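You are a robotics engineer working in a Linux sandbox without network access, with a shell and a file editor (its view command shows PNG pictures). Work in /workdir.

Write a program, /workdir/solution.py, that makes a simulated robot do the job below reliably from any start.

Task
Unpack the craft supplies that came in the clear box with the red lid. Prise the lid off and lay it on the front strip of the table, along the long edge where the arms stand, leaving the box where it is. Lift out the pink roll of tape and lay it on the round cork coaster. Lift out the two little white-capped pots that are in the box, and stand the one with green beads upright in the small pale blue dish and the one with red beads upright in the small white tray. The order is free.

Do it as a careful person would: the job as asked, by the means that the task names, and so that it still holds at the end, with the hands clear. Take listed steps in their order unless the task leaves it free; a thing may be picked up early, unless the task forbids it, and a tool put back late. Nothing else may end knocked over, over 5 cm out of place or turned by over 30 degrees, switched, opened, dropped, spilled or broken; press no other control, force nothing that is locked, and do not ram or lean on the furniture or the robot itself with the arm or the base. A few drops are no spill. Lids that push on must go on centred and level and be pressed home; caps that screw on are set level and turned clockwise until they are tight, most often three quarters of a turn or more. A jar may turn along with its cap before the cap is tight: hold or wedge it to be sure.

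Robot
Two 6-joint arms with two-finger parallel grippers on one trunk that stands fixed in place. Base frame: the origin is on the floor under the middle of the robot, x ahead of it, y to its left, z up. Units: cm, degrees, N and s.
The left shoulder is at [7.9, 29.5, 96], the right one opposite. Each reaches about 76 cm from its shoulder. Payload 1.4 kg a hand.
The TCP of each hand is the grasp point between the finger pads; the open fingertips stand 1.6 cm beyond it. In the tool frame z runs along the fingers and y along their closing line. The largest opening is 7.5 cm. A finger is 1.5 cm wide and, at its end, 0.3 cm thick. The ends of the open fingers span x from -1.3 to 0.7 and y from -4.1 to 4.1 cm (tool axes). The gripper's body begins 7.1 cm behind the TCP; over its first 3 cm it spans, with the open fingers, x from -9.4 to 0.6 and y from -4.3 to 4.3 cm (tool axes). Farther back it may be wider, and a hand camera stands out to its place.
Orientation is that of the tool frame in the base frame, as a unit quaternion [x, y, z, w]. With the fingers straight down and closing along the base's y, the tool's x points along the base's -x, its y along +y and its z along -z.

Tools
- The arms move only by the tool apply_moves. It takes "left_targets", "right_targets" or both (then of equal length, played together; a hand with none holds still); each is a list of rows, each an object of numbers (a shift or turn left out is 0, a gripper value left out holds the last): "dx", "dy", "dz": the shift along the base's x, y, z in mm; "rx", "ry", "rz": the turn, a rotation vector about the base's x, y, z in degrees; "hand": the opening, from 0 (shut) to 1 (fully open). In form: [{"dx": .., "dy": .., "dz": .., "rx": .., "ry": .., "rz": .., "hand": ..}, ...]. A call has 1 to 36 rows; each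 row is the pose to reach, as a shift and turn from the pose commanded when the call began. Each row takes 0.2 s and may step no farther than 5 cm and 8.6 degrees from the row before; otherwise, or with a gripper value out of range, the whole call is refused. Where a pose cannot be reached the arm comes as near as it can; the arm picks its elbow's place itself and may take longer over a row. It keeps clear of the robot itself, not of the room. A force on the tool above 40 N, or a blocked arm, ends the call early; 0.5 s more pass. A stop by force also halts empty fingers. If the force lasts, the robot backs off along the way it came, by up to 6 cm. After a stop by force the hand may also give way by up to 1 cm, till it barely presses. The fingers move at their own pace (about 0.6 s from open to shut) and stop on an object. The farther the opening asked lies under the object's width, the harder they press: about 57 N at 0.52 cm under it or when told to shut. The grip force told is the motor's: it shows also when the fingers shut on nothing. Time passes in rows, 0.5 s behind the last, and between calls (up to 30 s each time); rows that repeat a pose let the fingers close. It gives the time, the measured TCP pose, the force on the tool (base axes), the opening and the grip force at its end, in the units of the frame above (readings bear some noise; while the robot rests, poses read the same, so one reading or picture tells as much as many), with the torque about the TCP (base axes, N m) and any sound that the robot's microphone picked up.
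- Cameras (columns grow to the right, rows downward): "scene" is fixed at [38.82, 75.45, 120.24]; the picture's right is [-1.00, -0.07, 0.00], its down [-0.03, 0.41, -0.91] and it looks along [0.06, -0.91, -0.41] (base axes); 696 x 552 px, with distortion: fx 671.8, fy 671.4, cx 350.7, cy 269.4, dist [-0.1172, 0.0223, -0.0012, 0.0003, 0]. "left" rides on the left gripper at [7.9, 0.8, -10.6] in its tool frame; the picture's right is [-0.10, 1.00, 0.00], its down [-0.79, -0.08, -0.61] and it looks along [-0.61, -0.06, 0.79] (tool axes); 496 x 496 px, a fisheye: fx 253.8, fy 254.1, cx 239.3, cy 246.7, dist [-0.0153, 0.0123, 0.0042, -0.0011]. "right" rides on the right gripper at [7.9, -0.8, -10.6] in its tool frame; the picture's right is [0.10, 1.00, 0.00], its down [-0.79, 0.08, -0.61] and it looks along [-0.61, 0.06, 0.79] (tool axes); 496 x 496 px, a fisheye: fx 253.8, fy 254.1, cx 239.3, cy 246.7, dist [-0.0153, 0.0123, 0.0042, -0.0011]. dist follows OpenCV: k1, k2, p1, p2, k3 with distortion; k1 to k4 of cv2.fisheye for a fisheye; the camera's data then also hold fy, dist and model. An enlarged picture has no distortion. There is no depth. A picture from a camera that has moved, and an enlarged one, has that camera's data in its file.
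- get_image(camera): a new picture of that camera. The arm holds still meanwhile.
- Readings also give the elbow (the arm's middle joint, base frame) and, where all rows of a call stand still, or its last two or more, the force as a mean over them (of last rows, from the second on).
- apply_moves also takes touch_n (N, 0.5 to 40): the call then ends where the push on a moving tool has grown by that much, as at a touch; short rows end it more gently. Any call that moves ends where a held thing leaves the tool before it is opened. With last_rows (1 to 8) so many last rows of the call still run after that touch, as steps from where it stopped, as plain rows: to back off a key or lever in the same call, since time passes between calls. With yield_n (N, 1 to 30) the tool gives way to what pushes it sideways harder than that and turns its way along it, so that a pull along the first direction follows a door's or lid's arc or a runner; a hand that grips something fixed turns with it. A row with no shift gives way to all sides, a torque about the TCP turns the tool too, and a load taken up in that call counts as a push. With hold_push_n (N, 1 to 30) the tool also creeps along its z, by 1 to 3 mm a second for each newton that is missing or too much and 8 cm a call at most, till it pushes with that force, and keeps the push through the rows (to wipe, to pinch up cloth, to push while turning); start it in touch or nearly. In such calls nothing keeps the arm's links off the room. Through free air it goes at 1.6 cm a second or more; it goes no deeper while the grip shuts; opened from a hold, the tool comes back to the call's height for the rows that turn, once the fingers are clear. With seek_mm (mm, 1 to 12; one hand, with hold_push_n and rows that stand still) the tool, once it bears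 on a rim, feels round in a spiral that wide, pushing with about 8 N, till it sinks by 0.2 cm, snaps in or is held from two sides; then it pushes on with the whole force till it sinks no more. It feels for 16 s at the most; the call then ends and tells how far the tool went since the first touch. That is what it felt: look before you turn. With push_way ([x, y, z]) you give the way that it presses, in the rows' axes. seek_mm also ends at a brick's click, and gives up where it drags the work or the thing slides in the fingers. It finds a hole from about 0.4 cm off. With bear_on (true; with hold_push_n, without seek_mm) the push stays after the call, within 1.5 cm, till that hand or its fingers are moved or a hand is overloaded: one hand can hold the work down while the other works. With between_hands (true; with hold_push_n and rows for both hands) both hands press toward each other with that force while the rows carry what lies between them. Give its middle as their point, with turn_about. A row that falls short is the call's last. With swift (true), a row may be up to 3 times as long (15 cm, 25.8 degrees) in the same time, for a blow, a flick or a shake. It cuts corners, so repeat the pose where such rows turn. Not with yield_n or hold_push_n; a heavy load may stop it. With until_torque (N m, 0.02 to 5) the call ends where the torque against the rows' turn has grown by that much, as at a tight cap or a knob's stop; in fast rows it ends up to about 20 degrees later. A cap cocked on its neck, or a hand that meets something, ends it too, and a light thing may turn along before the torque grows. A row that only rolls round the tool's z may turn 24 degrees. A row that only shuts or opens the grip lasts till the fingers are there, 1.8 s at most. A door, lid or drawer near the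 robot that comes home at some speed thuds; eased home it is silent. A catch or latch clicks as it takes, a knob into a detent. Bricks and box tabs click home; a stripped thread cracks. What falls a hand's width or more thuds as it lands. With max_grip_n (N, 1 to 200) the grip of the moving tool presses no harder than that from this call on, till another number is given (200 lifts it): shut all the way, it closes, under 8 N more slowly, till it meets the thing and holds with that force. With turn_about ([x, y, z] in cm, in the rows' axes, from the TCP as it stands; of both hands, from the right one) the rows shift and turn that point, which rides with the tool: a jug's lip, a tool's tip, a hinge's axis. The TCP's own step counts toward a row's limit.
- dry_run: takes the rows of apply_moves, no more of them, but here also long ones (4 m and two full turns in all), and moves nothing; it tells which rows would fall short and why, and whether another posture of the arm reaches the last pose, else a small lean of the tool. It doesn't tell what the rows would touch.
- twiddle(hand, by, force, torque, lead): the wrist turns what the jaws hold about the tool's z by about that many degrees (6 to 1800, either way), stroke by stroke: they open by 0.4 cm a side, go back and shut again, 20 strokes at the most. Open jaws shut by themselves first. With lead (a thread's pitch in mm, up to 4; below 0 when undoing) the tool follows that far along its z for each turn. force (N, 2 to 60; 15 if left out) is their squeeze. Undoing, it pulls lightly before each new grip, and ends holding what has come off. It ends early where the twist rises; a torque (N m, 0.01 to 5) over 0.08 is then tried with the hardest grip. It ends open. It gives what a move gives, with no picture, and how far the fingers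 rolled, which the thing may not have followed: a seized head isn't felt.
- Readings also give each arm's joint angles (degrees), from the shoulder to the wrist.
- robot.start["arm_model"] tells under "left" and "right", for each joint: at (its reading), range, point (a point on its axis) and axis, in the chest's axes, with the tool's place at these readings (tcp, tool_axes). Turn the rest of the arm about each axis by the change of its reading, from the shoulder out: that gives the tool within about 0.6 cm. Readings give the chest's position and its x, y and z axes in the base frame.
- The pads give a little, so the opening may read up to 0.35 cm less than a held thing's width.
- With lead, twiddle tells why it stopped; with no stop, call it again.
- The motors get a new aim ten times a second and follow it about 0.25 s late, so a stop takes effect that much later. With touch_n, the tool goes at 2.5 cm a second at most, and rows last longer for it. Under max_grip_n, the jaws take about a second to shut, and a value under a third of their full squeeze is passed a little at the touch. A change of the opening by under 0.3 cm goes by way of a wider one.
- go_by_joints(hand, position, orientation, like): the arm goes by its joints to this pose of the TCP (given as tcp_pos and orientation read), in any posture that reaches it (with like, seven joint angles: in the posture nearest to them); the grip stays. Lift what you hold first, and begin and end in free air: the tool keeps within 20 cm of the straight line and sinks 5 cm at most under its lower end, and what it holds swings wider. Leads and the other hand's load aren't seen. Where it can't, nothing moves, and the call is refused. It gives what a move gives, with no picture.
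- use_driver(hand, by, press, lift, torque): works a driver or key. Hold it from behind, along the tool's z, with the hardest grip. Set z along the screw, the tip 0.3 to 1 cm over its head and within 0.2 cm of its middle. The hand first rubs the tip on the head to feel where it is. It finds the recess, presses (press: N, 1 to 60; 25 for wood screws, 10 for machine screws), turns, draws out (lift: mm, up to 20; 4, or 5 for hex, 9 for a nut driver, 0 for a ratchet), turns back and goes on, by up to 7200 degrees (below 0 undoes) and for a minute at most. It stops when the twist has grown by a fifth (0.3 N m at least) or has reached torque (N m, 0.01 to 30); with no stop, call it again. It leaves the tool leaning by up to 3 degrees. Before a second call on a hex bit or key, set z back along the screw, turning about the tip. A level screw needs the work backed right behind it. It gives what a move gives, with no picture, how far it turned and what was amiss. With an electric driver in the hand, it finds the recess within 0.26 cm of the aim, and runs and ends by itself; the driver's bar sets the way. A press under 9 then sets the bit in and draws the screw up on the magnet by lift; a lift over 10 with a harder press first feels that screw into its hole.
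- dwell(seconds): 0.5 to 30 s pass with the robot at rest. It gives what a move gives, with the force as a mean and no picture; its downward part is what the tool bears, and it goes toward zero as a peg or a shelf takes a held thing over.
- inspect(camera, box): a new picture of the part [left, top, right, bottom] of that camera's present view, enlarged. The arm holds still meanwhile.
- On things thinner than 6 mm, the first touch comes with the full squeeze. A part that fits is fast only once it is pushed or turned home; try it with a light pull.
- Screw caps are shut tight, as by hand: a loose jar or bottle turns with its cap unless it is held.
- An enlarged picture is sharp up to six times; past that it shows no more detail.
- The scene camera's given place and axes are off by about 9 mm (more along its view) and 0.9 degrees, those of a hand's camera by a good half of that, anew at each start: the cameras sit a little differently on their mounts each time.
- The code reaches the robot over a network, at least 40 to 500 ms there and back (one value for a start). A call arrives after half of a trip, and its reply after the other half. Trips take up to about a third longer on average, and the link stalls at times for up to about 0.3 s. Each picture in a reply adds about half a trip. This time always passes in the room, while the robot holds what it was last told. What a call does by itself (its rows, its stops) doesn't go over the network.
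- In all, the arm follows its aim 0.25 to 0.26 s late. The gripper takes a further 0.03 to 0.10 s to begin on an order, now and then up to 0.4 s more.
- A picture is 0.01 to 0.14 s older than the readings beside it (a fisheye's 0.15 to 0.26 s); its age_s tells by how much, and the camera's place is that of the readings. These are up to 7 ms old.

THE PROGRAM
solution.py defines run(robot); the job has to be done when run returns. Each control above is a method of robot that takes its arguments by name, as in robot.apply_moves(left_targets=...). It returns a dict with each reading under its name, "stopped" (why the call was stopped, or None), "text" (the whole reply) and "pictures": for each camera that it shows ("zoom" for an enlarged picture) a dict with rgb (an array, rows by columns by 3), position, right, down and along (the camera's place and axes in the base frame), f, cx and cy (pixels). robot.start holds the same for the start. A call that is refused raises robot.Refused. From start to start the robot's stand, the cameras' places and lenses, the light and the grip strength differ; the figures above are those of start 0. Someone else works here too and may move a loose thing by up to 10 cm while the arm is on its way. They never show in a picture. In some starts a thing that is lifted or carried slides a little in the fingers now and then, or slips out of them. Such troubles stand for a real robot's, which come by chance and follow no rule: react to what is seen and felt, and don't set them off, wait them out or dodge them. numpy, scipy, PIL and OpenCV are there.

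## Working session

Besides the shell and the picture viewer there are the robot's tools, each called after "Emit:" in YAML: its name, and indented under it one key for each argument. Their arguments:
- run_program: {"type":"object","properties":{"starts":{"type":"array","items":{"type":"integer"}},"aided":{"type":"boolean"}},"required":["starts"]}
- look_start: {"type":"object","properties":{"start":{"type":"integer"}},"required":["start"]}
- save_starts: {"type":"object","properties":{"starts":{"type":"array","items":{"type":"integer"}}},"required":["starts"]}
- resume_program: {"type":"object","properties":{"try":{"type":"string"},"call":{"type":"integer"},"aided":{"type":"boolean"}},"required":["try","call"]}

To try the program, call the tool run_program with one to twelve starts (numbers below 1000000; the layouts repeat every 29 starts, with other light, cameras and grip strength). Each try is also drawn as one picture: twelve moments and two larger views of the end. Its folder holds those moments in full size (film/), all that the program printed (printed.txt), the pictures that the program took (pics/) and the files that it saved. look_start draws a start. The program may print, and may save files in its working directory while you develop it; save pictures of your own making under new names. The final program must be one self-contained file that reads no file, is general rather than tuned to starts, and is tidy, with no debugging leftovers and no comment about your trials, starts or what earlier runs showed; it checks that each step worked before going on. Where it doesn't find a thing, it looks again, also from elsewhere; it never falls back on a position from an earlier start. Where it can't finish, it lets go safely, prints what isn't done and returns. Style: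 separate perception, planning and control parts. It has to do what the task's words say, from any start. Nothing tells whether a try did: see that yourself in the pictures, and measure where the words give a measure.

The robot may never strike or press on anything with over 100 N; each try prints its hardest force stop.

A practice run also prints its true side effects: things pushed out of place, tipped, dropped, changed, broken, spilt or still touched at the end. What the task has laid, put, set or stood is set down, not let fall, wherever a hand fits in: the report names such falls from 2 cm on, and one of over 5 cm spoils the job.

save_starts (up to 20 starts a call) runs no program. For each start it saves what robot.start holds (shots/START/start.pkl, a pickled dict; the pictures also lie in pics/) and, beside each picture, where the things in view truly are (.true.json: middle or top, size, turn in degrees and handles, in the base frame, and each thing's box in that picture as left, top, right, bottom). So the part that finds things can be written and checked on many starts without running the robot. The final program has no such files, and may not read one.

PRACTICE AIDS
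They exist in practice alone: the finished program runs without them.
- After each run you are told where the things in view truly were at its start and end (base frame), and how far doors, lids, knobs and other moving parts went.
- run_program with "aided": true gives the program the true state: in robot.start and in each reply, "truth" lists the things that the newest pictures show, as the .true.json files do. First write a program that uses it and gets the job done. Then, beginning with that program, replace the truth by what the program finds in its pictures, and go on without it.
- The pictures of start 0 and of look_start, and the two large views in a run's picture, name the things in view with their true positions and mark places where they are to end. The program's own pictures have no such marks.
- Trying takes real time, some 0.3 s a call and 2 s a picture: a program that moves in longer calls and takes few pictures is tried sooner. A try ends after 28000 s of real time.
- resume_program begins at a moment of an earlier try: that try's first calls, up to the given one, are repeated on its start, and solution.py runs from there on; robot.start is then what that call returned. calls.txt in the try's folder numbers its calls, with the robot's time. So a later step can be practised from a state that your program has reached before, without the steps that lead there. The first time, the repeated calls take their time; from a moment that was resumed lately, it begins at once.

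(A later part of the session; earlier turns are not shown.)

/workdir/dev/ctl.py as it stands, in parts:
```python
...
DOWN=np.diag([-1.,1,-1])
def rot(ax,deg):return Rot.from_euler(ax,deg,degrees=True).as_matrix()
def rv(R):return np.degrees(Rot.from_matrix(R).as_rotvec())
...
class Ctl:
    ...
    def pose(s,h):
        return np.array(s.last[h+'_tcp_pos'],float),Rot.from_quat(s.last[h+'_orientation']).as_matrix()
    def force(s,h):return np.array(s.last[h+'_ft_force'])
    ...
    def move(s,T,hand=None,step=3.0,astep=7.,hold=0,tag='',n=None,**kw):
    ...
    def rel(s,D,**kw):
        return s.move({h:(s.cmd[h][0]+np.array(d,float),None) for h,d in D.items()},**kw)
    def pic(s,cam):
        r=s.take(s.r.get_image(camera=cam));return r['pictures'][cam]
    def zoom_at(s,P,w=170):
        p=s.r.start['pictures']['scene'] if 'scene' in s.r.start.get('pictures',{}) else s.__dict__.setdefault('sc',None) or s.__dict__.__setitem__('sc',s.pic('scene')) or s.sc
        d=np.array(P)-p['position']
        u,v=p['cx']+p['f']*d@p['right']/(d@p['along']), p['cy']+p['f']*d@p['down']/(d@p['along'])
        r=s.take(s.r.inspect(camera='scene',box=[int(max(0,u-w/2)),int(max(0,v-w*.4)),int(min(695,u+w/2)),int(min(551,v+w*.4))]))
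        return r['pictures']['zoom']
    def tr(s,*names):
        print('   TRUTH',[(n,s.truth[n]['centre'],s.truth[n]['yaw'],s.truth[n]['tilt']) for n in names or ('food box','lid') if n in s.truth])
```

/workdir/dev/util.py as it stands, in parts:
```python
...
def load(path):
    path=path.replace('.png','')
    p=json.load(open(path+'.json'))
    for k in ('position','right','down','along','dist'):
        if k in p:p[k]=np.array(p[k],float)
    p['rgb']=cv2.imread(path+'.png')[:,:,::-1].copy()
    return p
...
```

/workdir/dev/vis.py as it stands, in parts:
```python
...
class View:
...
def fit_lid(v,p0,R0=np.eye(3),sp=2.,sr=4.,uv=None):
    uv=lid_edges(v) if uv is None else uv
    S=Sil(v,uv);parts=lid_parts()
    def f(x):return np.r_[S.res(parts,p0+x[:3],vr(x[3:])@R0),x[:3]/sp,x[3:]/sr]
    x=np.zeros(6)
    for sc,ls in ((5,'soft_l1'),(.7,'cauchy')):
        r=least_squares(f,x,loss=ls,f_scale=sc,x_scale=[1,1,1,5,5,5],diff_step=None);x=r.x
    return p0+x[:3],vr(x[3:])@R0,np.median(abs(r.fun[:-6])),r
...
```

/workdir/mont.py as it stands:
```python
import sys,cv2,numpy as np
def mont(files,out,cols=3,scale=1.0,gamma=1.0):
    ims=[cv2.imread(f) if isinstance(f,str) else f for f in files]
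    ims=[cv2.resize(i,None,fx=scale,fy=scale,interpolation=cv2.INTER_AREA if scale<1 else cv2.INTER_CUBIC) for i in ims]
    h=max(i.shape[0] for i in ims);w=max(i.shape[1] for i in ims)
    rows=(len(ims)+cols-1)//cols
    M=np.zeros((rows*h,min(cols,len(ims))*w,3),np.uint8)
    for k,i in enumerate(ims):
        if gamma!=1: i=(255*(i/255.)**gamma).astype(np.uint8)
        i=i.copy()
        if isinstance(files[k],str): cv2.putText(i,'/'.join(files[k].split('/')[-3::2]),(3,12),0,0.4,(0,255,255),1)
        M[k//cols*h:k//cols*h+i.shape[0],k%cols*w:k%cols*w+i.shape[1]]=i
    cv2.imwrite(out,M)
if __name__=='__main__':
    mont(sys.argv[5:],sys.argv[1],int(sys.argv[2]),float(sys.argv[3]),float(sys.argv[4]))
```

View /tmp/m.png

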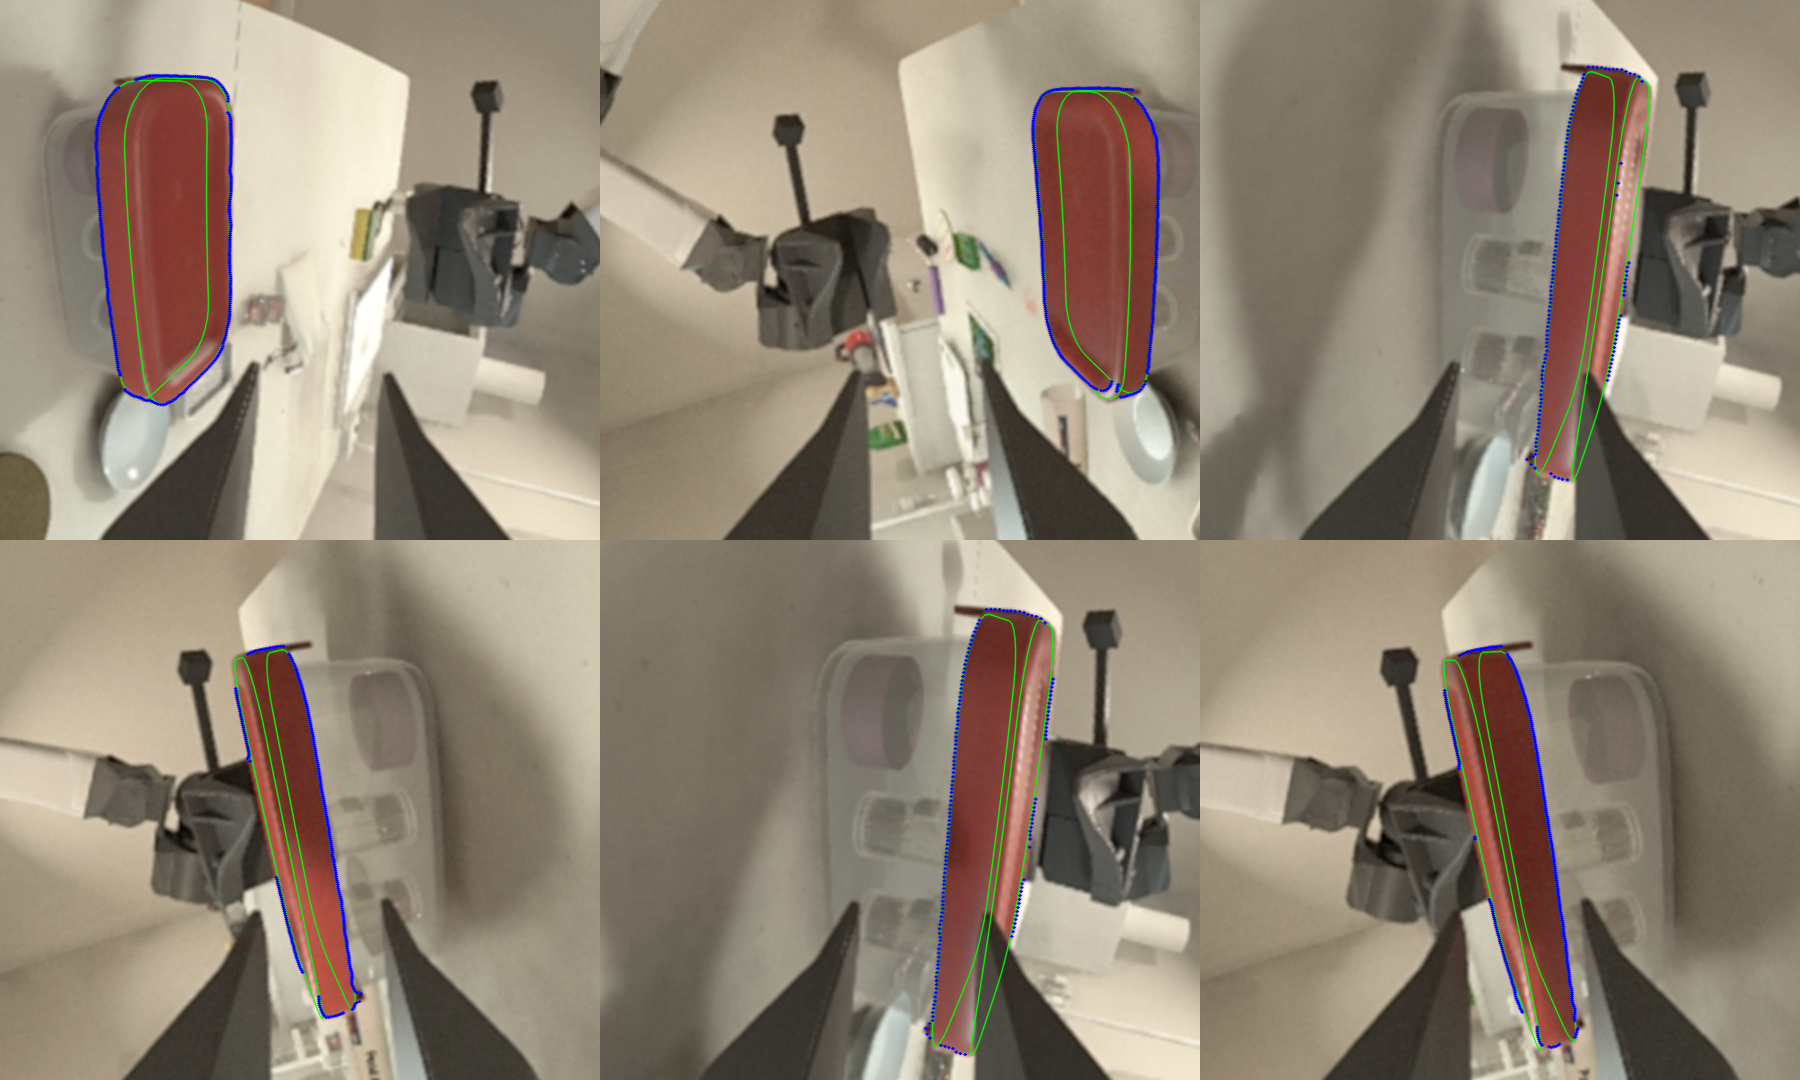

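```bash
cd /workdir; sed -i '/from mont/d' /tmp/k.py; cp mont.py dev/; python3 /tmp/k.py && python3 -c "
import cv2;cv2.imwrite('/tmp/m.png',cv2.resize(cv2.imread('/tmp/m.png'),None,fx=.7,fy=.7,interpolation=cv2.INTER_AREA))"
```

```text
005_start14 right ik-vs-read [0.03 0.07 0.11 0.12 0.05 0.08]
   j 0 up 1.48±0.38 dn 1.52±0.31 range 0.35 2.15
   j 1 up -1.96±1.08 dn -1.27±0.98 range -3.29 2.40
   j 2 up 7.35±1.57 dn 8.13±1.90 range 0.44 11.49
   j 3 up -6.55±2.49 dn -9.84±2.20 range -11.70 -0.96
   j 4 up 0.80±0.36 dn 1.55±0.41 range -0.30 2.17
   j 5 up 1.61±1.54 dn 1.99±0.97 range -1.07 3.17
005_start14 left ik-vs-read [0.03 0.07 0.11 0.11 0.04 0.07]
   j 0 up -1.43±1.01 dn -1.80±0.88 range -2.30 0.70
   j 1 up -2.19±2.55 dn -1.01±2.89 range -4.42 6.46
   j 2 up 4.48±5.84 dn 0.99±4.52 range -13.26 8.81
   j 3 up 5.84±2.69 dn 4.32±4.18 range -3.40 9.63
   j 4 up 2.38±1.03 dn 3.57±0.50 range -0.53 4.01
   j 5 up -6.94±2.17 dn -6.46±2.39 range -8.33 0.45
005_start1 right ik-vs-read [0.03 0.05 0.05 0.07 0.04 0.07]
   j 0 up -0.13±0.06 dn 0.18±0.06 range -0.29 0.27
   j 1 up -0.49±0.17 dn 0.81±0.27 range -0.72 1.09
   j 2 up -0.37±0.24 dn 0.41±0.20 range -0.68 0.95
   j 3 up -0.27±0.29 dn 0.29±0.32 range -0.81 0.81
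   j 4 up -0.64±0.16 dn 0.31±0.31 range -0.77 0.71
   j 5 up -0.41±0.25 dn 0.05±0.41 range -0.80 1.01
005_start1 left ik-vs-read [0.03 0.05 0.06 0.09 0.04 0.07]
   j 0 up -0.26±0.09 dn 0.21±0.06 range -0.43 0.30
   j 1 up -0.66±0.17 dn 0.53±0.30 range -1.20 0.91
   j 2 up -0.12±0.23 dn 0.71±0.29 range -0.38 1.49
   j 3 up -0.37±0.27 dn 0.06±0.32 range -1.17 0.70
   j 4 up -0.29±0.26 dn 0.49±0.16 range -0.53 0.75
   j 5 up -0.18±0.19 dn 0.23±0.18 range -0.44 0.74
tiny [37.29 10.06 91.35] [37.28 10.33 91.33] [-3.4  1.3 -0.4]
tiny [37.29 10.06 91.55] [37.27 10.28 91.48] [-5.2  3.4 -3.1]
tiny [37.29 10.06 91.75] [37.24 10.31 91.64] [-3.   2.1 -2.1]
tiny [37.29 10.06 91.95] [37.21 10.32 91.83] [-4.3  3.4 -0.6]
tiny [37.29 10.06 92.15] [37.32 10.27 92.13] [-2.8  1.7 -0.5]
tiny [37.29 10.06 92.35] [37.3  10.3  92.27] [-4.4  3.1 -1.8]
tiny [37.29 10.06 92.55] [37.26 10.31 92.36] [-1.9  1.3 -0.8]
tiny [37.29 10.06 92.75] [37.27 10.29 92.61] [-4.7  2.2 -1.7]
tiny [37.29 10.06 92.55] [37.31 10.27 92.59] [-0.6  0.3  0.6]
tiny [37.29 10.06 92.35] [37.36 10.24 92.58] [ 2.8 -1.1  1.1]
tiny [37.29 10.06 92.15] [37.44 10.17 92.5 ] [ 1.  -0.1  1.6]
tiny [37.29 10.06 91.95] [37.46 10.18 92.28] [ 1.8 -1.1  2. ]
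tiny [37.29 10.06 91.75] [37.49 10.17 92.13] [ 3.7 -1.4  1.7]
tiny [37.29 10.06 91.55] [37.41 10.22 91.84] [1.9 0.4 1.8]
tiny [37.29 10.06 91.35] [37.39 10.18 91.69] [ 1.7 -1.   1.7]
tiny [37.29 10.06 91.15] [37.43 10.18 91.47] [1.1 0.8 2.4]
tiny [37.29 10.26 91.15] [37.42 10.29 91.39] [ 0.4 -0.4  2.5]
tiny [37.29 10.46 91.15] [37.4  10.44 91.3 ] [ 1.6 -2.3  1.2]
tiny [37.29 10.66 91.15] [37.35 10.54 91.23] [ 2.3 -2.2  1.6]
tiny [37.29 10.86 91.15] [37.3  10.77 91.11] [ 6.7 -4.5  0.8]
tiny [37.29 11.06 91.15] [37.26 11.   90.93] [ 4.1 -1.8  0.9]
tiny [37.29 11.26 91.15] [37.23 11.16 90.83] [ 4.6 -2.8 -0.1]
tiny [37.29 11.46 91.15] [37.27 11.4  90.76] [ 6.  -3.2  1.2]
tiny [37.29 11.66 91.15] [37.3  11.56 90.79] [ 0.6 -1.4 -0.6]
```

View /tmp/m.png

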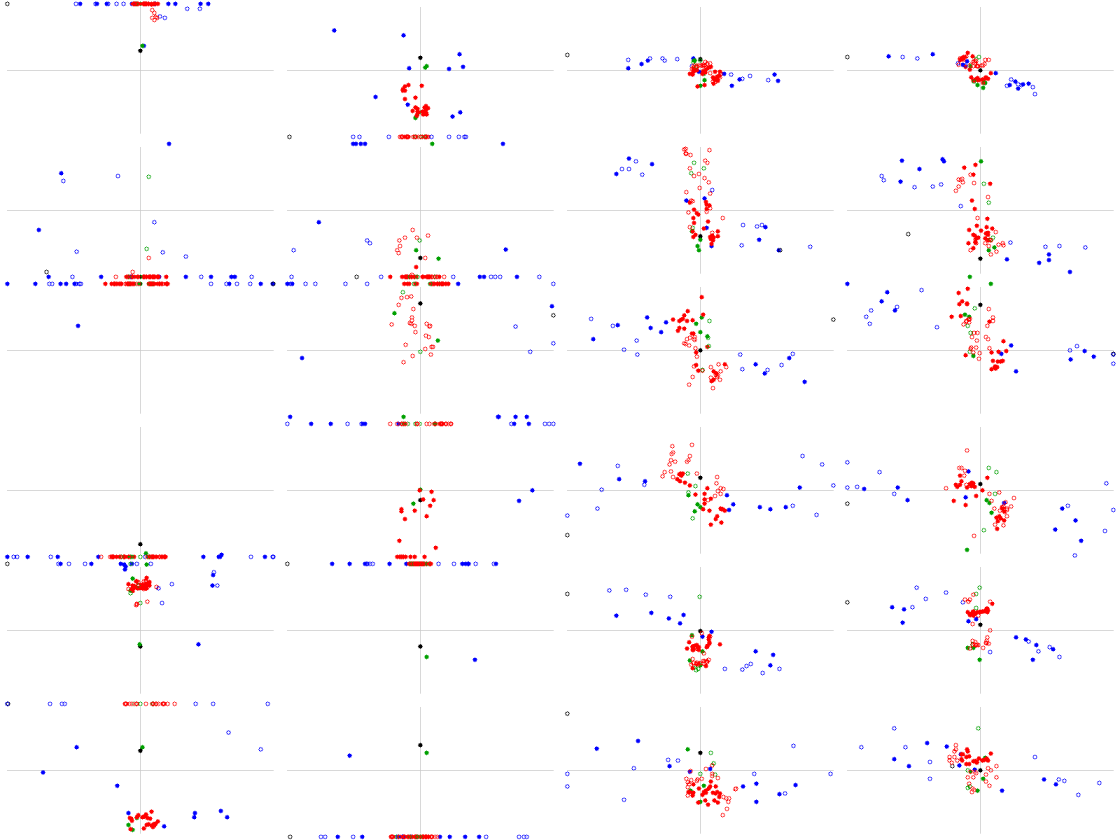

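```bash
cd /workdir; cat > dev/ctl2.py <<'E'
from ctl import *
import vis
from vis import View,fit_lid
class Kin:
    def __init__(s,m,chest=(0,0,96)):
        s.i=[0,1,3,4,5,6]
        s.at=np.array(m['at'])[s.i];s.rng=np.array(m['range'])[s.i]
        s.pt=np.array(m['point'])[s.i]+chest;s.ax=np.array(m['axis'])[s.i]
        s.ax/=np.linalg.norm(s.ax,axis=1)[:,None]
        s.tcp=np.array(m['tcp'])+chest;s.R=Rot.from_matrix(np.array(m['tool_axes']).T).as_matrix()
    def fkj(s,q):
        R=np.eye(3);t=np.zeros(3);pts=[];axs=[]
        Qs=Rot.from_rotvec(s.ax*np.radians(q-s.at)[:,None]).as_matrix()
        for k in range(6):
            pts.append(R@s.pt[k]+t);axs.append(R@s.ax[k])
            t=t+R@(s.pt[k]-Qs[k]@s.pt[k]);R=R@Qs[k]
        p=R@s.tcp+t;axs=np.array(axs)
        return p,R@s.R,np.vstack([np.cross(axs,p-np.array(pts)).T,axs.T])
    def fk(s,q):return s.fkj(q)[:2]
    def ik(s,p,R,q):
        q=np.array(q,float);W=np.r_[1,1,1,10,10,10.]
        for _ in range(40):
            a,b,J=s.fkj(q);e=np.r_[p-a,np.radians(rv(R@b.T))]*W
            if np.linalg.norm(e)<1e-3:break
            J=J*W[:,None];d=np.degrees(np.linalg.solve(J.T@J+.05*np.eye(6),J.T@e))
            q=np.clip(q+d*min(1,15/np.abs(d).max()),s.rng[:,0],s.rng[:,1])
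        return q,np.linalg.norm(e)
BAND=np.array([.2,.62,.4,.3,.4,.25])
class Ctl2(Ctl):
    def __init__(s,robot,verbose=True,model=None):
        super().__init__(robot,verbose)
        am=robot.start.get('arm_model') or pickle.load(open('/workdir/shots/0/start.pkl','rb'))['arm_model']
        s.K={h:Kin(am[h]) for h in ('left','right')};s.bias={h:np.zeros(6) for h in s.K}
        s.E={h:(np.zeros(3),np.eye(3)) for h in s.K}
    def q(s,h,pose=None):
        return s.K[h].ik(*(pose or s.pose(h)),np.array(s.last[h+'_joint angles'])[s.K[h].i])[0]
    def true(s,h):
        p,R=s.pose(h);return p+R@s.E[h][0],R@s.E[h][1]
    def toread(s,h,p,R):
        R=R@s.E[h][1].T;return p-R@s.E[h][0],R
    def fine(s,T,iters=2,tol=.15,tag='fine',**kw):
        T={h:s.toread(h,np.array(p,float),R) for h,(p,R) in T.items()}
        v=s.v;s.v=False
        for it in range(iters):
            C={};S={}
            for h in T:
                qm=s.q(h);qt,e=s.K[h].ik(*T[h],qm)
                if e>.1:print('  IK miss',h,e,qt)
                S[h]=(qm,np.clip((qt-qm)/.15,-1,1))
                C[h]=s.K[h].fk(np.clip(qt+s.bias[h]+BAND*S[h][1],s.K[h].rng[:,0]+.3,s.K[h].rng[:,1]-.3))
            r=s.move(C,tag=tag,**kw);kw.pop('hand',None)
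            if r['stopped']:break
            for h in T:
                qm=s.q(h);d=qm-S[h][0];lag=s.q(h,s.cmd[h])-qm
                moved=np.abs(d)>.25
                s.bias[h]=np.where(moved,.4*s.bias[h]+.6*(lag-BAND*np.sign(d)),np.clip(s.bias[h],lag-BAND*1.2,lag+BAND*1.2))
            if all(np.linalg.norm(T[h][0]-s.pose(h)[0])<tol for h in T):break
        s.v=v
        if v:
            for h in T:print(f"{s.last['time']:.1f} {tag} {h[0]} it{it} true{s.true(h)[0]} err{s.pose(h)[0]-T[h][0]} {rv(s.pose(h)[1]@T[h][1].T).round(1)} F{s.force(h).round(1)}",r['stopped'] or '')
        return r
    def calib(s,h,lid=None):
        lid=np.array(s.truth['lid']['centre'])*[1,1,0]+[0,0,79.95] if lid is None else lid
        L=rot('z',s.truth['lid']['yaw'])
        v=View(s.pic(h));p,R=s.pose(h);pt,Rt=s.true(h)
        A=R@Rt.T
        pl,Rl,e,_=fit_lid(v,p+A@(lid-pt),A@L)
        Rt=L@Rl.T@R;pt=lid+L@Rl.T@(p-pl)
        s.E[h]=(R.T@(pt-p),R.T@Rt)
        print('   calib',h,'dp',pt-p,'dR',rv(Rt@R.T).round(1),'res %.2f'%e,'true',pt)
def side(h,pitch):return rot('x',(1 if h=='right' else -1)*(90-pitch))@DOWN
E
cat > solution.py <<'E'
import sys;sys.path.insert(0,'/workdir/dev')
from ctl2 import *
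def run(robot):
    c=Ctl2(robot)
    b=np.array(c.truth['food box']['centre']);b[2]=0
    H={'right':-1,'left':1};th=12
    def at(h,y,z,x=0):
        R=side(h,th);return b+[x,H[h]*y,z]-1.6*R[:,2],R
    c.fine({h:at(h,10,90) for h in H},hand={h:.5 for h in H},iters=1)
    c.fine({h:at(h,8,84) for h in H},iters=1)
    for h in H:c.calib(h)
    c.fine({h:at(h,6.5,80) for h in H})
    for h in H:c.calib(h)
    c.fine({h:at(h,5.2,79.7) for h in H})
    for h in H:c.calib(h)
    c.fine({h:at(h,3.9,79.7) for h in H},step=.4)
    for h in H:c.calib(h)
    c.zoom_at(b+[0,0,78],170);c.tr()
    c.move({},hand={'right':0},n=5)
    c.pic('right');c.tr()
    c.rel({'left':[0,3,0]})
    for k in range(3):
        c.rel({'right':[0,0,1.]},step=.5)
        c.pic('right');c.tr()
    c.zoom_at(b+[0,0,78],170)
    pickle.dump(c.log,open('log.pkl','wb'))
E
cat > dev/last.sh <<'E'
ls -dt /workdir/runs/* | head -1
E
```

```text
(no output)
```

Emit:
run_program:
  starts: [14]
  aided: true

```text
start 14: the program ran to its end; ended at 27 s after 27 calls; force stops 0; side effects: kit box is still touched; kit box/cap is still touched; picture: runs/006_start14/film.png
truly, at the start (base frame, cm): food box middle [46.0, 2.0, 77.0], turned 0.0 degrees; roll of washi tape middle [41.5, 2.0, 75.1], turned -90.0 degrees; round cork coaster middle [58.0, -10.0, 74.2], turned -90.0 degrees; pot of green drills middle [46.2, 2.0, 76.6], turned -90.0 degrees; small glazed dish middle [60.2, 2.2, 74.8], turned -90.0 degrees; pot of red drills middle [50.8, 2.0, 76.6], turned -90.0 degrees; white drill tray middle [62.0, 13.5, 74.5], turned -96.0 degrees; lid middle [46.0, 2.0, 79.9], turned 0.0 degrees; pink drill pen middle [57.0, 12.5, 74.6], turned -87.0 degrees; lid of the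 clear wax pot middle [59.8, 24.0, 75.4], turned -90.0 degrees; piece of pink wax middle [59.8, 24.0, 74.8], turned -40.0 degrees; clear wax pot middle [59.8, 24.0, 74.7], turned -90.0 degrees; lid of the clear wax pot middle [61.5, 28.5, 75.4], turned -90.0 degrees; piece of pink wax middle [61.5, 28.5, 74.8], turned -65.0 degrees; clear wax pot middle [61.5, 28.5, 74.7], turned -90.0 degrees; blue drill pen middle [58.5, -30.0, 74.6], turned -102.0 degrees
truly, at the end (base frame, cm): food box middle [45.7, 1.9, 78.3], turned -1.0 degrees; roll of washi tape middle [41.1, 2.0, 76.4], turned -90.0 degrees; round cork coaster middle [58.0, -10.0, 74.2], turned -90.0 degrees; pot of green drills middle [45.7, 1.9, 77.9], turned -88.0 degrees; small glazed dish middle [60.2, 2.2, 74.8], turned -90.0 degrees; pot of red drills middle [50.3, 1.8, 77.8], turned -90.0 degrees; white drill tray middle [62.0, 13.5, 74.5], turned -96.0 degrees; lid middle [45.8, 1.8, 81.2], turned -1.0 degrees; pink drill pen middle [57.0, 12.5, 74.6], turned -87.0 degrees; lid of the clear wax pot middle [59.8, 24.0, 75.4], turned -90.0 degrees; piece of pink wax middle [59.8, 24.0, 74.8], turned -40.0 degrees; clear wax pot middle [59.8, 24.0, 74.7], turned -90.0 degrees; lid of the clear wax pot middle [61.5, 28.5, 75.4], turned -90.0 degrees; piece of pink wax middle [61.5, 28.5, 74.8], turned -65.0 degrees; clear wax pot middle [61.5, 28.5, 74.7], turned -90.0 degrees; blue drill pen middle [58.5, -30.0, 74.6], turned -102.0 degrees
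4.52] err[0.13 0.07 0.19] [-0.1  0.2 -0. ] F[-1.6 -0.2  1.8] 
4.6 fine l it0 true[45.79 11.6  84.46] err[-0.21  0.03  0.13] [0.1 0.2 0. ] F[0.3 1.7 2.8] 
   calib right dp [ 0.69  0.12 -0.33] dR [-1.3  1.3 -1.3] res 0.22 true [46.82 -7.38 84.19]
   calib left dp [-0.55  1.87  0.68] dR [-0.5 -3.2 -1. ] res 0.09 true [45.24 13.47 85.14]
8.3 fine r it1 true[46.09 -6.13 80.49] err[ 0.09 -0.06  0.15] [ 0.1 -0.4 -0.1] F[-3.5  1.1  1. ] 
8.3 fine l it1 true[46.2  10.12 80.41] err[0.2  0.06 0.08] [-0.1 -0.3  0. ] F[-5.  -0.8  3.3] 
   calib right dp [ 0.58  0.4  -0.34] dR [-1.8  1.1 -2.1] res 0.17 true [45.98 -5.87 80.45]
   calib left dp [-1.14  1.    0.45] dR [-1.2 -3.3  0.8] res 0.15 true [45.6   9.27 80.14]
11.8 fine r it1 true[46.07 -4.81 80.04] err[ 0.07 -0.04  0.01] [ 0.1 -0.  -0. ] F[-0.4 -1.5  1.5] 
11.8 fine l it1 true[45.68  8.77 79.77] err[-0.32  0.   -0.27] [0.  0.8 0.1] F[-3.9 -1.4  1.2] 
   calib right dp [ 0.61  0.29 -0.32] dR [-1.9  0.8 -3.5] res 0.18 true [46.11 -4.93 80.06]
   calib left dp [-1.08  1.05  0.35] dR [-1.5 -3.5  2.4] res 0.18 true [45.71  8.79 79.63]
15.9 fine r it1 true[46.04 -3.49 80.05] err[ 0.04 -0.03  0.02] [ 0.3 -0.3 -0.2] F[ 1.5 -0.8  1. ] 
15.9 fine l it1 true[45.9   7.52 79.86] err[-0.09  0.06 -0.17] [-0.1  0.1  0.4] F[ 4.3  1.  -3.7] 
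   calib right dp [ 0.6   0.51 -0.41] dR [-1.4  0.6 -5.7] res 0.22 true [46.04 -3.29 79.96]
   calib left dp [-0.86  2.06  0.63] dR [-0.3 -3.2  0.9] res 0.20 true [46.1   8.5  80.15]
   TRUTH [('food box', [46.1, 1.7, 77.0], -1.0, 0), ('lid', [46.1, 1.7, 79.9], -1.0, 0)]
19.6  r p[45.38 -4.   80.7 ] e[ 0.16 -0.26  0.48] eR[0.7 0.2 0.2] F[ 0.  -1.   0.6] T[0.11 0.02 0.09] o1.82 g56.0 
   TRUTH [('food box', [46.0, 1.9, 77.4], 0.0, 6), ('lid', [46.0, 1.6, 80.3], 0.0, 6)]
21.2  l p[46.96  9.1  79.88] e[-0.1  -0.15 -0.06] eR[0.2 0.2 0. ] F[-5.3 -1.1  1.2] T[0.09 0.01 0.04] o3.8 g0.0 
22.4  r p[45.23 -3.94 80.81] e[ 0.01 -0.2  -0.41] eR[0.4 0.2 0.2] F[ 3.4  0.3 -3.5] T[ 0.   -0.11  0.03] o1.82 g56.0 
   TRUTH [('food box', [45.8, 2.0, 77.3], 0.0, 5), ('lid', [45.8, 1.7, 80.2], 0.0, 5)]
24.1  r p[45.11 -3.99 81.01] e[-0.11 -0.25 -1.21] eR[-0.8  1.1 -0.5] F[ 3.8  0.  -4.1] T[-0.04  0.02  0.07] o1.82 g55.9 
   TRUTH [('food box', [45.7, 1.8, 77.4], -1.0, 4), ('lid', [45.7, 1.6, 80.3], -1.0, 4)]
25.9  r p[45.14 -3.89 81.97] e[-0.08 -0.15 -1.25] eR[-1.   0.7 -0.8] F[ 5.   0.3 -5. ] T[ 0.   -0.06  0.06] o1.8 g55.9 
   TRUTH [('food box', [45.7, 1.9, 78.3], -1.0, 3), ('lid', [45.8, 1.8, 81.2], -1.0, 3)]
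```

```bash
cd /workdir; R=$(sh dev/last.sh); cat $R/printed.txt; python3 mont.py /tmp/m.png 3 0.8 0.7 $(ls $R/pics/*.png | tail -n 8 )
```

```text
3.1 fine r it0 true[45.57 -9.59 90.  ] err[-0.43 -0.02 -0.33] [-0.2  0.3  0.2] F[-5.1  1.4  1.3] 
3.1 fine l it0 true[46.06 13.68 90.27] err[ 0.06  0.11 -0.06] [ 0.3  0.  -0.2] F[-5.8 -2.6  0.8] 
4.6 fine r it0 true[46.13 -7.5  84.52] err[0.13 0.07 0.19] [-0.1  0.2 -0. ] F[-1.6 -0.2  1.8] 
4.6 fine l it0 true[45.79 11.6  84.46] err[-0.21  0.03  0.13] [0.1 0.2 0. ] F[0.3 1.7 2.8] 
   calib right dp [ 0.69  0.12 -0.33] dR [-1.3  1.3 -1.3] res 0.22 true [46.82 -7.38 84.19]
   calib left dp [-0.55  1.87  0.68] dR [-0.5 -3.2 -1. ] res 0.09 true [45.24 13.47 85.14]
8.3 fine r it1 true[46.09 -6.13 80.49] err[ 0.09 -0.06  0.15] [ 0.1 -0.4 -0.1] F[-3.5  1.1  1. ] 
8.3 fine l it1 true[46.2  10.12 80.41] err[0.2  0.06 0.08] [-0.1 -0.3  0. ] F[-5.  -0.8  3.3] 
   calib right dp [ 0.58  0.4  -0.34] dR [-1.8  1.1 -2.1] res 0.17 true [45.98 -5.87 80.45]
   calib left dp [-1.14  1.    0.45] dR [-1.2 -3.3  0.8] res 0.15 true [45.6   9.27 80.14]
11.8 fine r it1 true[46.07 -4.81 80.04] err[ 0.07 -0.04  0.01] [ 0.1 -0.  -0. ] F[-0.4 -1.5  1.5] 
11.8 fine l it1 true[45.68  8.77 79.77] err[-0.32  0.   -0.27] [0.  0.8 0.1] F[-3.9 -1.4  1.2] 
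   calib right dp [ 0.61  0.29 -0.32] dR [-1.9  0.8 -3.5] res 0.18 true [46.11 -4.93 80.06]
   calib left dp [-1.08  1.05  0.35] dR [-1.5 -3.5  2.4] res 0.18 true [45.71  8.79 79.63]
15.9 fine r it1 true[46.04 -3.49 80.05] err[ 0.04 -0.03  0.02] [ 0.3 -0.3 -0.2] F[ 1.5 -0.8  1. ] 
15.9 fine l it1 true[45.9   7.52 79.86] err[-0.09  0.06 -0.17] [-0.1  0.1  0.4] F[ 4.3  1.  -3.7] 
   calib right dp [ 0.6   0.51 -0.41] dR [-1.4  0.6 -5.7] res 0.22 true [46.04 -3.29 79.96]
   calib left dp [-0.86  2.06  0.63] dR [-0.3 -3.2  0.9] res 0.20 true [46.1   8.5  80.15]
   TRUTH [('food box', [46.1, 1.7, 77.0], -1.0, 0), ('lid', [46.1, 1.7, 79.9], -1.0, 0)]
19.6  r p[45.38 -4.   80.7 ] e[ 0.16 -0.26  0.48] eR[0.7 0.2 0.2] F[ 0.  -1.   0.6] T[0.11 0.02 0.09] o1.82 g56.0 
   TRUTH [('food box', [46.0, 1.9, 77.4], 0.0, 6), ('lid', [46.0, 1.6, 80.3], 0.0, 6)]
21.2  l p[46.96  9.1  79.88] e[-0.1  -0.15 -0.06] eR[0.2 0.2 0. ] F[-5.3 -1.1  1.2] T[0.09 0.01 0.04] o3.8 g0.0 
22.4  r p[45.23 -3.94 80.81] e[ 0.01 -0.2  -0.41] eR[0.4 0.2 0.2] F[ 3.4  0.3 -3.5] T[ 0.   -0.11  0.03] o1.82 g56.0 
   TRUTH [('food box', [45.8, 2.0, 77.3], 0.0, 5), ('lid', [45.8, 1.7, 80.2], 0.0, 5)]
24.1  r p[45.11 -3.99 81.01] e[-0.11 -0.25 -1.21] eR[-0.8  1.1 -0.5] F[ 3.8  0.  -4.1] T[-0.04  0.02  0.07] o1.82 g55.9 
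   TRUTH [('food box', [45.7, 1.8, 77.4], -1.0, 4), ('lid', [45.7, 1.6, 80.3], -1.0, 4)]
25.9  r p[45.14 -3.89 81.97] e[-0.08 -0.15 -1.25] eR[-1.   0.7 -0.8] F[ 5.   0.3 -5. ] T[ 0.   -0.06  0.06] o1.8 g55.9 
   TRUTH [('food box', [45.7, 1.9, 78.3], -1.0, 3), ('lid', [45.8, 1.8, 81.2], -1.0, 3)]
```

View /tmp/m.png

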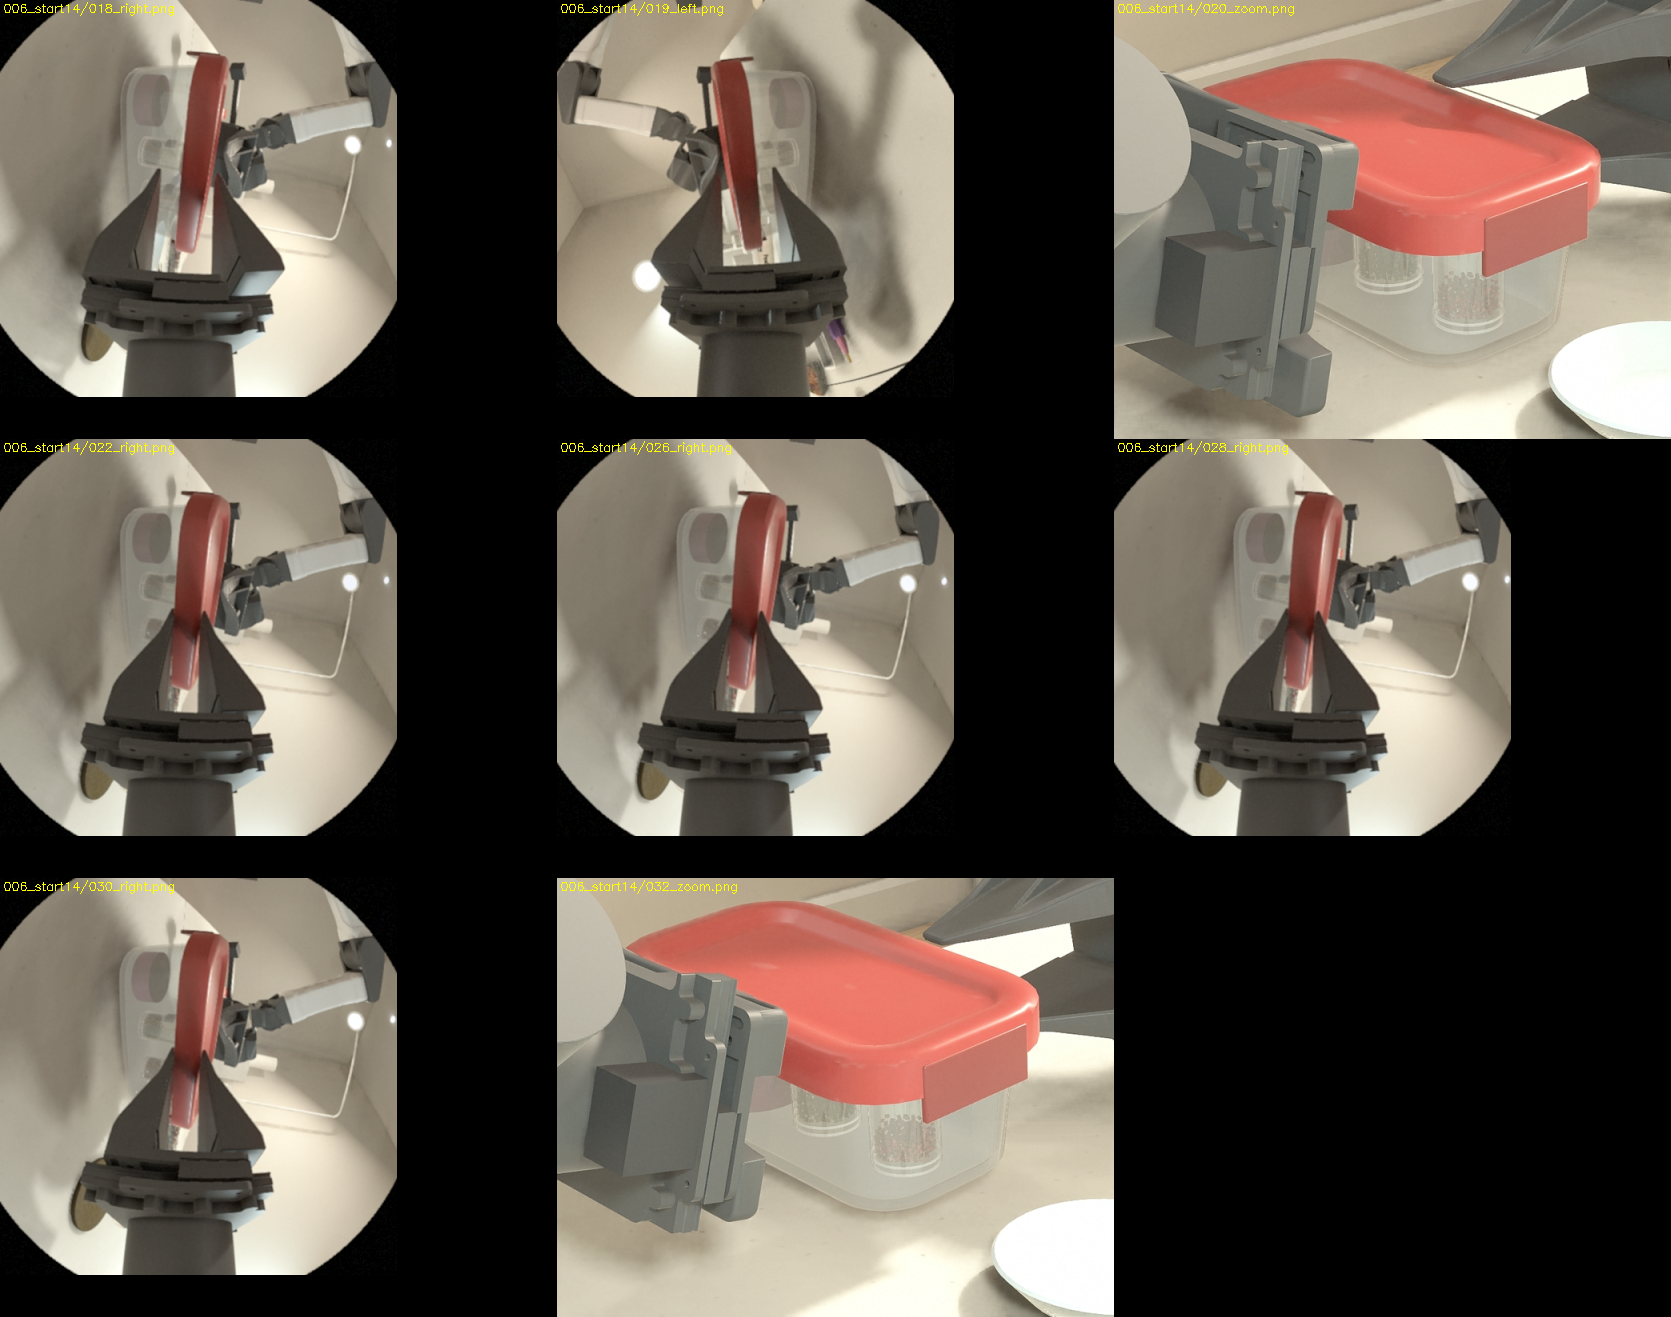

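```bash
cd /workdir; cat > /tmp/k.py <<'E'
import sys;sys.path.insert(0,'/workdir/dev')
from ctl2 import *
log,am=pickle.load(open(f'runs/005_start1/log.pkl','rb'))
for h in ('right','left'):
    k=Kin(am[h]);L=[l for l in log if l['h']==h];E=[];T=[]
    for l in L:
        q=np.array(l['q'])[k.i];qm=k.ik(*l['pose'],q)[0];qc=k.ik(*l['cmd'],q)[0]
        J=k.fkj(qm)[2];J[:3]/=100
        E.append(np.radians(qm-qc));T.append(J.T@np.r_[l['F'],l['T']])
    E=np.array(E);T=np.array(T)
    for j in range(6):
        a=np.polyfit(E[:,j],T[:,j],1);print(h,j,a,'corr %.2f'%np.corrcoef(E[:,j],T[:,j])[0,1],'sd %.2f'%T[:,j].std())
E
python3 /tmp/k.py
cat > solution.py <<'E'
import sys;sys.path.insert(0,'/workdir/dev')
from ctl2 import *
def run(robot):
    c=Ctl2(robot,False)
    b=np.array(c.truth['food box']['centre']);b[2]=0
    H={'right':-1,'left':1};o=4.5
    def at(h,y,z,th=12,x=0):
        R=side(h,th);return b+[x,H[h]*y,z]-R@[-.3,H[h]*o/2,1.6],R
    c.fine({h:at(h,10,88) for h in H},hand={h:o/7.5 for h in H},iters=1)
    c.fine({h:at(h,8,83) for h in H},iters=1)
    for h in H:c.calib(h)
    c.fine({h:at(h,6.5,81) for h in H})
    for h in H:c.calib(h)
    c.fine({h:at(h,5.6,78.3) for h in H})
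    c.fine({h:at(h,4.2,78.3) for h in H},step=.4)
    c.v=True
    for k in range(7):
        c.rel({h:[0,-H[h]*.5,0] for h in H},step=.3,hold=2,tag='push')
        if c.last['stopped']:break
        if k%3==0:c.pic('right');c.pic('left');c.tr()
    pickle.dump((c.log,robot.start['arm_model']),open('log.pkl','wb'))
E
```

```text
right 0 [70.67 -0.07] corr 0.29 sd 0.59
right 1 [3.8  0.15] corr 0.10 sd 0.39
right 2 [85.73  0.24] corr 0.65 sd 0.92
right 3 [-32.85   0.21] corr -0.33 sd 0.63
right 4 [7.67 0.08] corr 0.29 sd 0.17
right 5 [ 7.05 -0.03] corr 0.40 sd 0.10
left 0 [35.51  0.18] corr 0.20 sd 0.59
left 1 [-0.02  0.03] corr -0.00 sd 0.54
left 2 [123.87  -0.49] corr 0.83 sd 1.14
left 3 [-53.64  -0.05] corr -0.44 sd 0.78
left 4 [-9.47 -0.  ] corr -0.19 sd 0.31
left 5 [7.33 0.  ] corr 0.31 sd 0.10
```

Emit:
run_program:
  starts: [21]
  aided: true

```text
start 21: the program ran to its end; ended at 22 s after 24 calls; force stops 0; side effects: kit box is still touched; picture: runs/007_start21/film.png
truly, at the start (base frame, cm): food box middle [41.0, -3.0, 77.0], turned 0.0 degrees; roll of washi tape middle [36.5, -3.0, 75.1], turned -90.0 degrees; round cork coaster middle [53.0, -15.0, 74.2], turned -90.0 degrees; pot of green drills middle [41.2, -3.0, 76.6], turned -90.0 degrees; small glazed dish middle [55.2, -2.8, 74.8], turned -90.0 degrees; pot of red drills middle [45.8, -3.0, 76.6], turned -90.0 degrees; white drill tray middle [57.0, 8.5, 74.5], turned -96.0 degrees; lid middle [41.0, -3.0, 79.9], turned 0.0 degrees; pink drill pen middle [52.0, 7.5, 74.6], turned -87.0 degrees; lid of the clear wax pot middle [54.8, 19.0, 75.4], turned -90.0 degrees; piece of pink wax middle [54.8, 19.0, 74.8], turned -40.0 degrees; clear wax pot middle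 [54.8, 19.0, 74.7], turned -90.0 degrees; lid of the clear wax pot middle [56.5, 23.5, 75.4], turned -90.0 degrees; piece of pink wax middle [56.5, 23.5, 74.8], turned -65.0 degrees; clear wax pot middle [56.5, 23.5, 74.7], turned -90.0 degrees; blue drill pen middle [53.5, -35.0, 74.6], turned -102.0 degrees
truly, at the end (base frame, cm): food box middle [42.8, -2.9, 77.0], turned -5.0 degrees; roll of washi tape middle [38.4, -2.5, 75.1], turned -95.0 degrees; round cork coaster middle [53.0, -15.0, 74.2], turned -90.0 degrees; pot of green drills middle [43.0, -2.9, 76.6], turned -95.0 degrees; small glazed dish middle [55.2, -2.8, 74.8], turned -90.0 degrees; pot of red drills middle [47.6, -3.3, 76.6], turned -95.0 degrees; white drill tray middle [57.0, 8.5, 74.5], turned -96.0 degrees; lid middle [42.8, -2.9, 79.9], turned -5.0 degrees; pink drill pen middle [52.0, 7.5, 74.6], turned -87.0 degrees; lid of the clear wax pot middle [54.8, 19.0, 75.4], turned -90.0 degrees; piece of pink wax middle [54.8, 19.0, 74.8], turned -40.0 degrees; clear wax pot middle [54.8, 19.0, 74.7], turned -90.0 degrees; lid of the clear wax pot middle [56.5, 23.5, 75.4], turned -90.0 degrees; piece of pink wax middle [56.5, 23.5, 74.8], turned -65.0 degrees; clear wax pot middle [56.5, 23.5, 74.7], turned -90.0 degrees; black pointed tweezers middle [70.7, 2.0, 74.0], turned -90.0 degrees
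   calib right dp [ 0.44 -0.03 -0.41] dR [-1.8 -0.9  0.4] res 0.17 true [ 41.34 -12.24  85.25]
   calib left dp [ 0.62 -0.76 -1.09] dR [ 3.1 -2.9 -0.4] res 0.12 true [41.24  5.38 84.66]
   calib right dp [ 0.58  0.28 -0.55] dR [-1.3 -1.  -0.6] res 0.26 true [ 40.86 -10.19  83.38]
   calib left dp [ 0.77 -0.72 -1.  ] dR [ 3.  -2.8  0.1] res 0.17 true [40.94  4.67 83.61]
12.0 push r p[40.36 -8.55 81.4 ] e[ 0.07 -0.48  0.25] eR[ 0.1  0.4 -0.6] F[ 0.9 -3.2  1.4] T[-0.06  0.07  0.06] o4.51 g0.1 
12.0 push l p[40.2   2.92 81.91] e[-0.06  0.68 -0.13] eR[0.1 0.9 0.6] F[-2.3  5.2  1.5] T[ 0.08 -0.04 -0.01] o4.51 g0.4 
   TRUTH [('food box', [41.4, -3.0, 77.0], 0.0, 0), ('lid', [41.4, -3.0, 79.9], 0.0, 0)]
13.7 push r p[40.59 -8.46 81.41] e[ 0.3  -0.89  0.26] eR[-0.   0.8 -1.3] F[-0.8 -6.6  2. ] T[-0.14  0.08  0.05] o4.51 g0.6 
13.7 push l p[40.48  2.91 81.91] e[ 0.22  1.17 -0.13] eR[0.2 1.1 1.1] F[-2.4  7.6  3.1] T[ 0.19 -0.04 -0.06] o4.51 g0.7 
15.1 push r p[40.75 -8.35 81.4 ] e[ 0.46 -1.28  0.25] eR[ 0.1  1.1 -1.9] F[-1.3 -8.9  2.5] T[-0.23  0.11  0.1 ] o4.51 g1.0 
15.1 push l p[40.77  2.86 81.92] e[ 0.51  1.62 -0.12] eR[0.3 1.3 1.9] F[-2.3 11.   2.1] T[ 0.28  0.01 -0.05] o4.51 g1.2 
16.6 push r p[40.86 -8.28 81.38] e[ 0.57 -1.71  0.23] eR[ 0.3  1.5 -2.2] F[ -2.4 -11.6   3.5] T[-0.35  0.07  0.05] o4.51 g0.2 
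16.6 push l p[40.94  2.86 81.93] e[ 0.68  2.12 -0.11] eR[0.3 1.7 2.2] F[-2.7 13.5  3.1] T[ 0.32  0.05 -0.09] o4.51 g0.9 
   TRUTH [('food box', [42.1, -2.9, 77.0], -2.0, 0), ('lid', [42.1, -2.9, 79.9], -2.0, 0)]
18.3 push r p[41.   -8.24 81.38] e[ 0.71 -2.17  0.23] eR[ 0.3  1.7 -2.8] F[ -1.9 -13.5   3. ] T[-0.39  0.08  0.06] o4.51 g0.9 
18.3 push l p[41.26  2.78 81.93] e[ 1.    2.54 -0.11] eR[0.4 1.8 2.8] F[-3.5 16.   3.2] T[ 0.41  0.02 -0.07] o4.51 g1.2 
19.8 push r p[41.11 -8.18 81.35] e[ 0.82 -2.61  0.2 ] eR[ 0.3  1.9 -3.2] F[ -2.3 -16.8   3.8] T[-0.48  0.09  0.07] o4.51 g0.7 
19.8 push l p[41.46  2.75 81.95] e[ 1.2   3.01 -0.09] eR[0.3 1.9 3.3] F[-2.3 18.   5.3] T[ 0.51  0.01 -0.01] o4.51 g0.5 
21.2 push r p[41.28 -8.09 81.35] e[ 0.99 -3.02  0.2 ] eR[ 0.3  2.2 -3.5] F[ -2.7 -18.8   4.8] T[-0.55  0.06 -0.01] o4.51 g0.8 
21.2 push l p[41.77  2.73 81.92] e[ 1.51  3.49 -0.12] eR[0.4 2.  3.9] F[-2.7 21.8  4.8] T[ 0.58  0.   -0.05] o4.51 g1.2 
   TRUTH [('food box', [42.8, -2.9, 77.0], -5.0, 0), ('lid', [42.8, -2.9, 79.9], -5.0, 0)]
```

```bash
cd /workdir; cat > /tmp/k.py <<'E'
import sys;sys.path.insert(0,'/workdir/dev')
from ctl2 import *
log,am=pickle.load(open(f'runs/007_start21/log.pkl','rb'))
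for h in ('right','left'):
    k=Kin(am[h]);L=[l for l in log if l['h']==h and l['tag']=='push'];E=[];T=[]
    for l in L:
        q=np.array(l['q'])[k.i];qm=k.ik(*l['pose'],q)[0];qc=k.ik(*l['cmd'],q)[0]
        J=k.fkj(qm)[2];J[:3]/=100
        E.append(np.radians(qm-qc));T.append(J.T@np.r_[l['F'],l['T']])
    E=np.array(E);T=np.array(T);print(h,q);print(np.degrees(E[[0,3,6]]));print(T[[0,3,6]]);print('K',[round(np.polyfit(E[:,j],T[:,j],1)[0]) for j in range(6)])
E
python3 /tmp/k.py; python3 mont.py /tmp/m.png 2 1.5 0.7 $(ls runs/007_start21/pics/*.png | tail -n 2 )
```

```text
right [  7.8  52.4 115.  -31.2  15.   48.4]
[[-0.75 -0.56  0.37  0.82 -0.18 -0.28]
 [-2.72 -0.45  0.37  1.86 -0.74 -0.33]
 [-4.71 -0.67  0.71  3.2  -1.34 -1.18]]
[[-1.23 -0.48 -0.27  0.01 -0.1   0.09]
 [-3.47 -0.55  0.82  0.35 -0.52  0.1 ]
 [-6.05 -0.82  1.02  0.39 -0.59  0.08]]
K [69, 43, 106, 7, 18, 1]
left [ 15.1  55.9 113.9 -52.3  20.5  67.8]
[[-0.91 -0.2   0.79  0.57 -0.36 -0.26]
 [-3.11 -0.65  1.14  2.11 -0.91 -0.93]
 [-5.19 -0.85  1.61  2.15 -1.26 -0.99]]
[[-1.15 -0.08  0.79  0.11 -0.56 -0.02]
 [-3.89 -0.21  1.39  0.29 -0.9   0.06]
 [-7.01 -0.58  1.69  0.27 -1.    0.01]]
K [77, 38, 53, 8, 25, -3]
```

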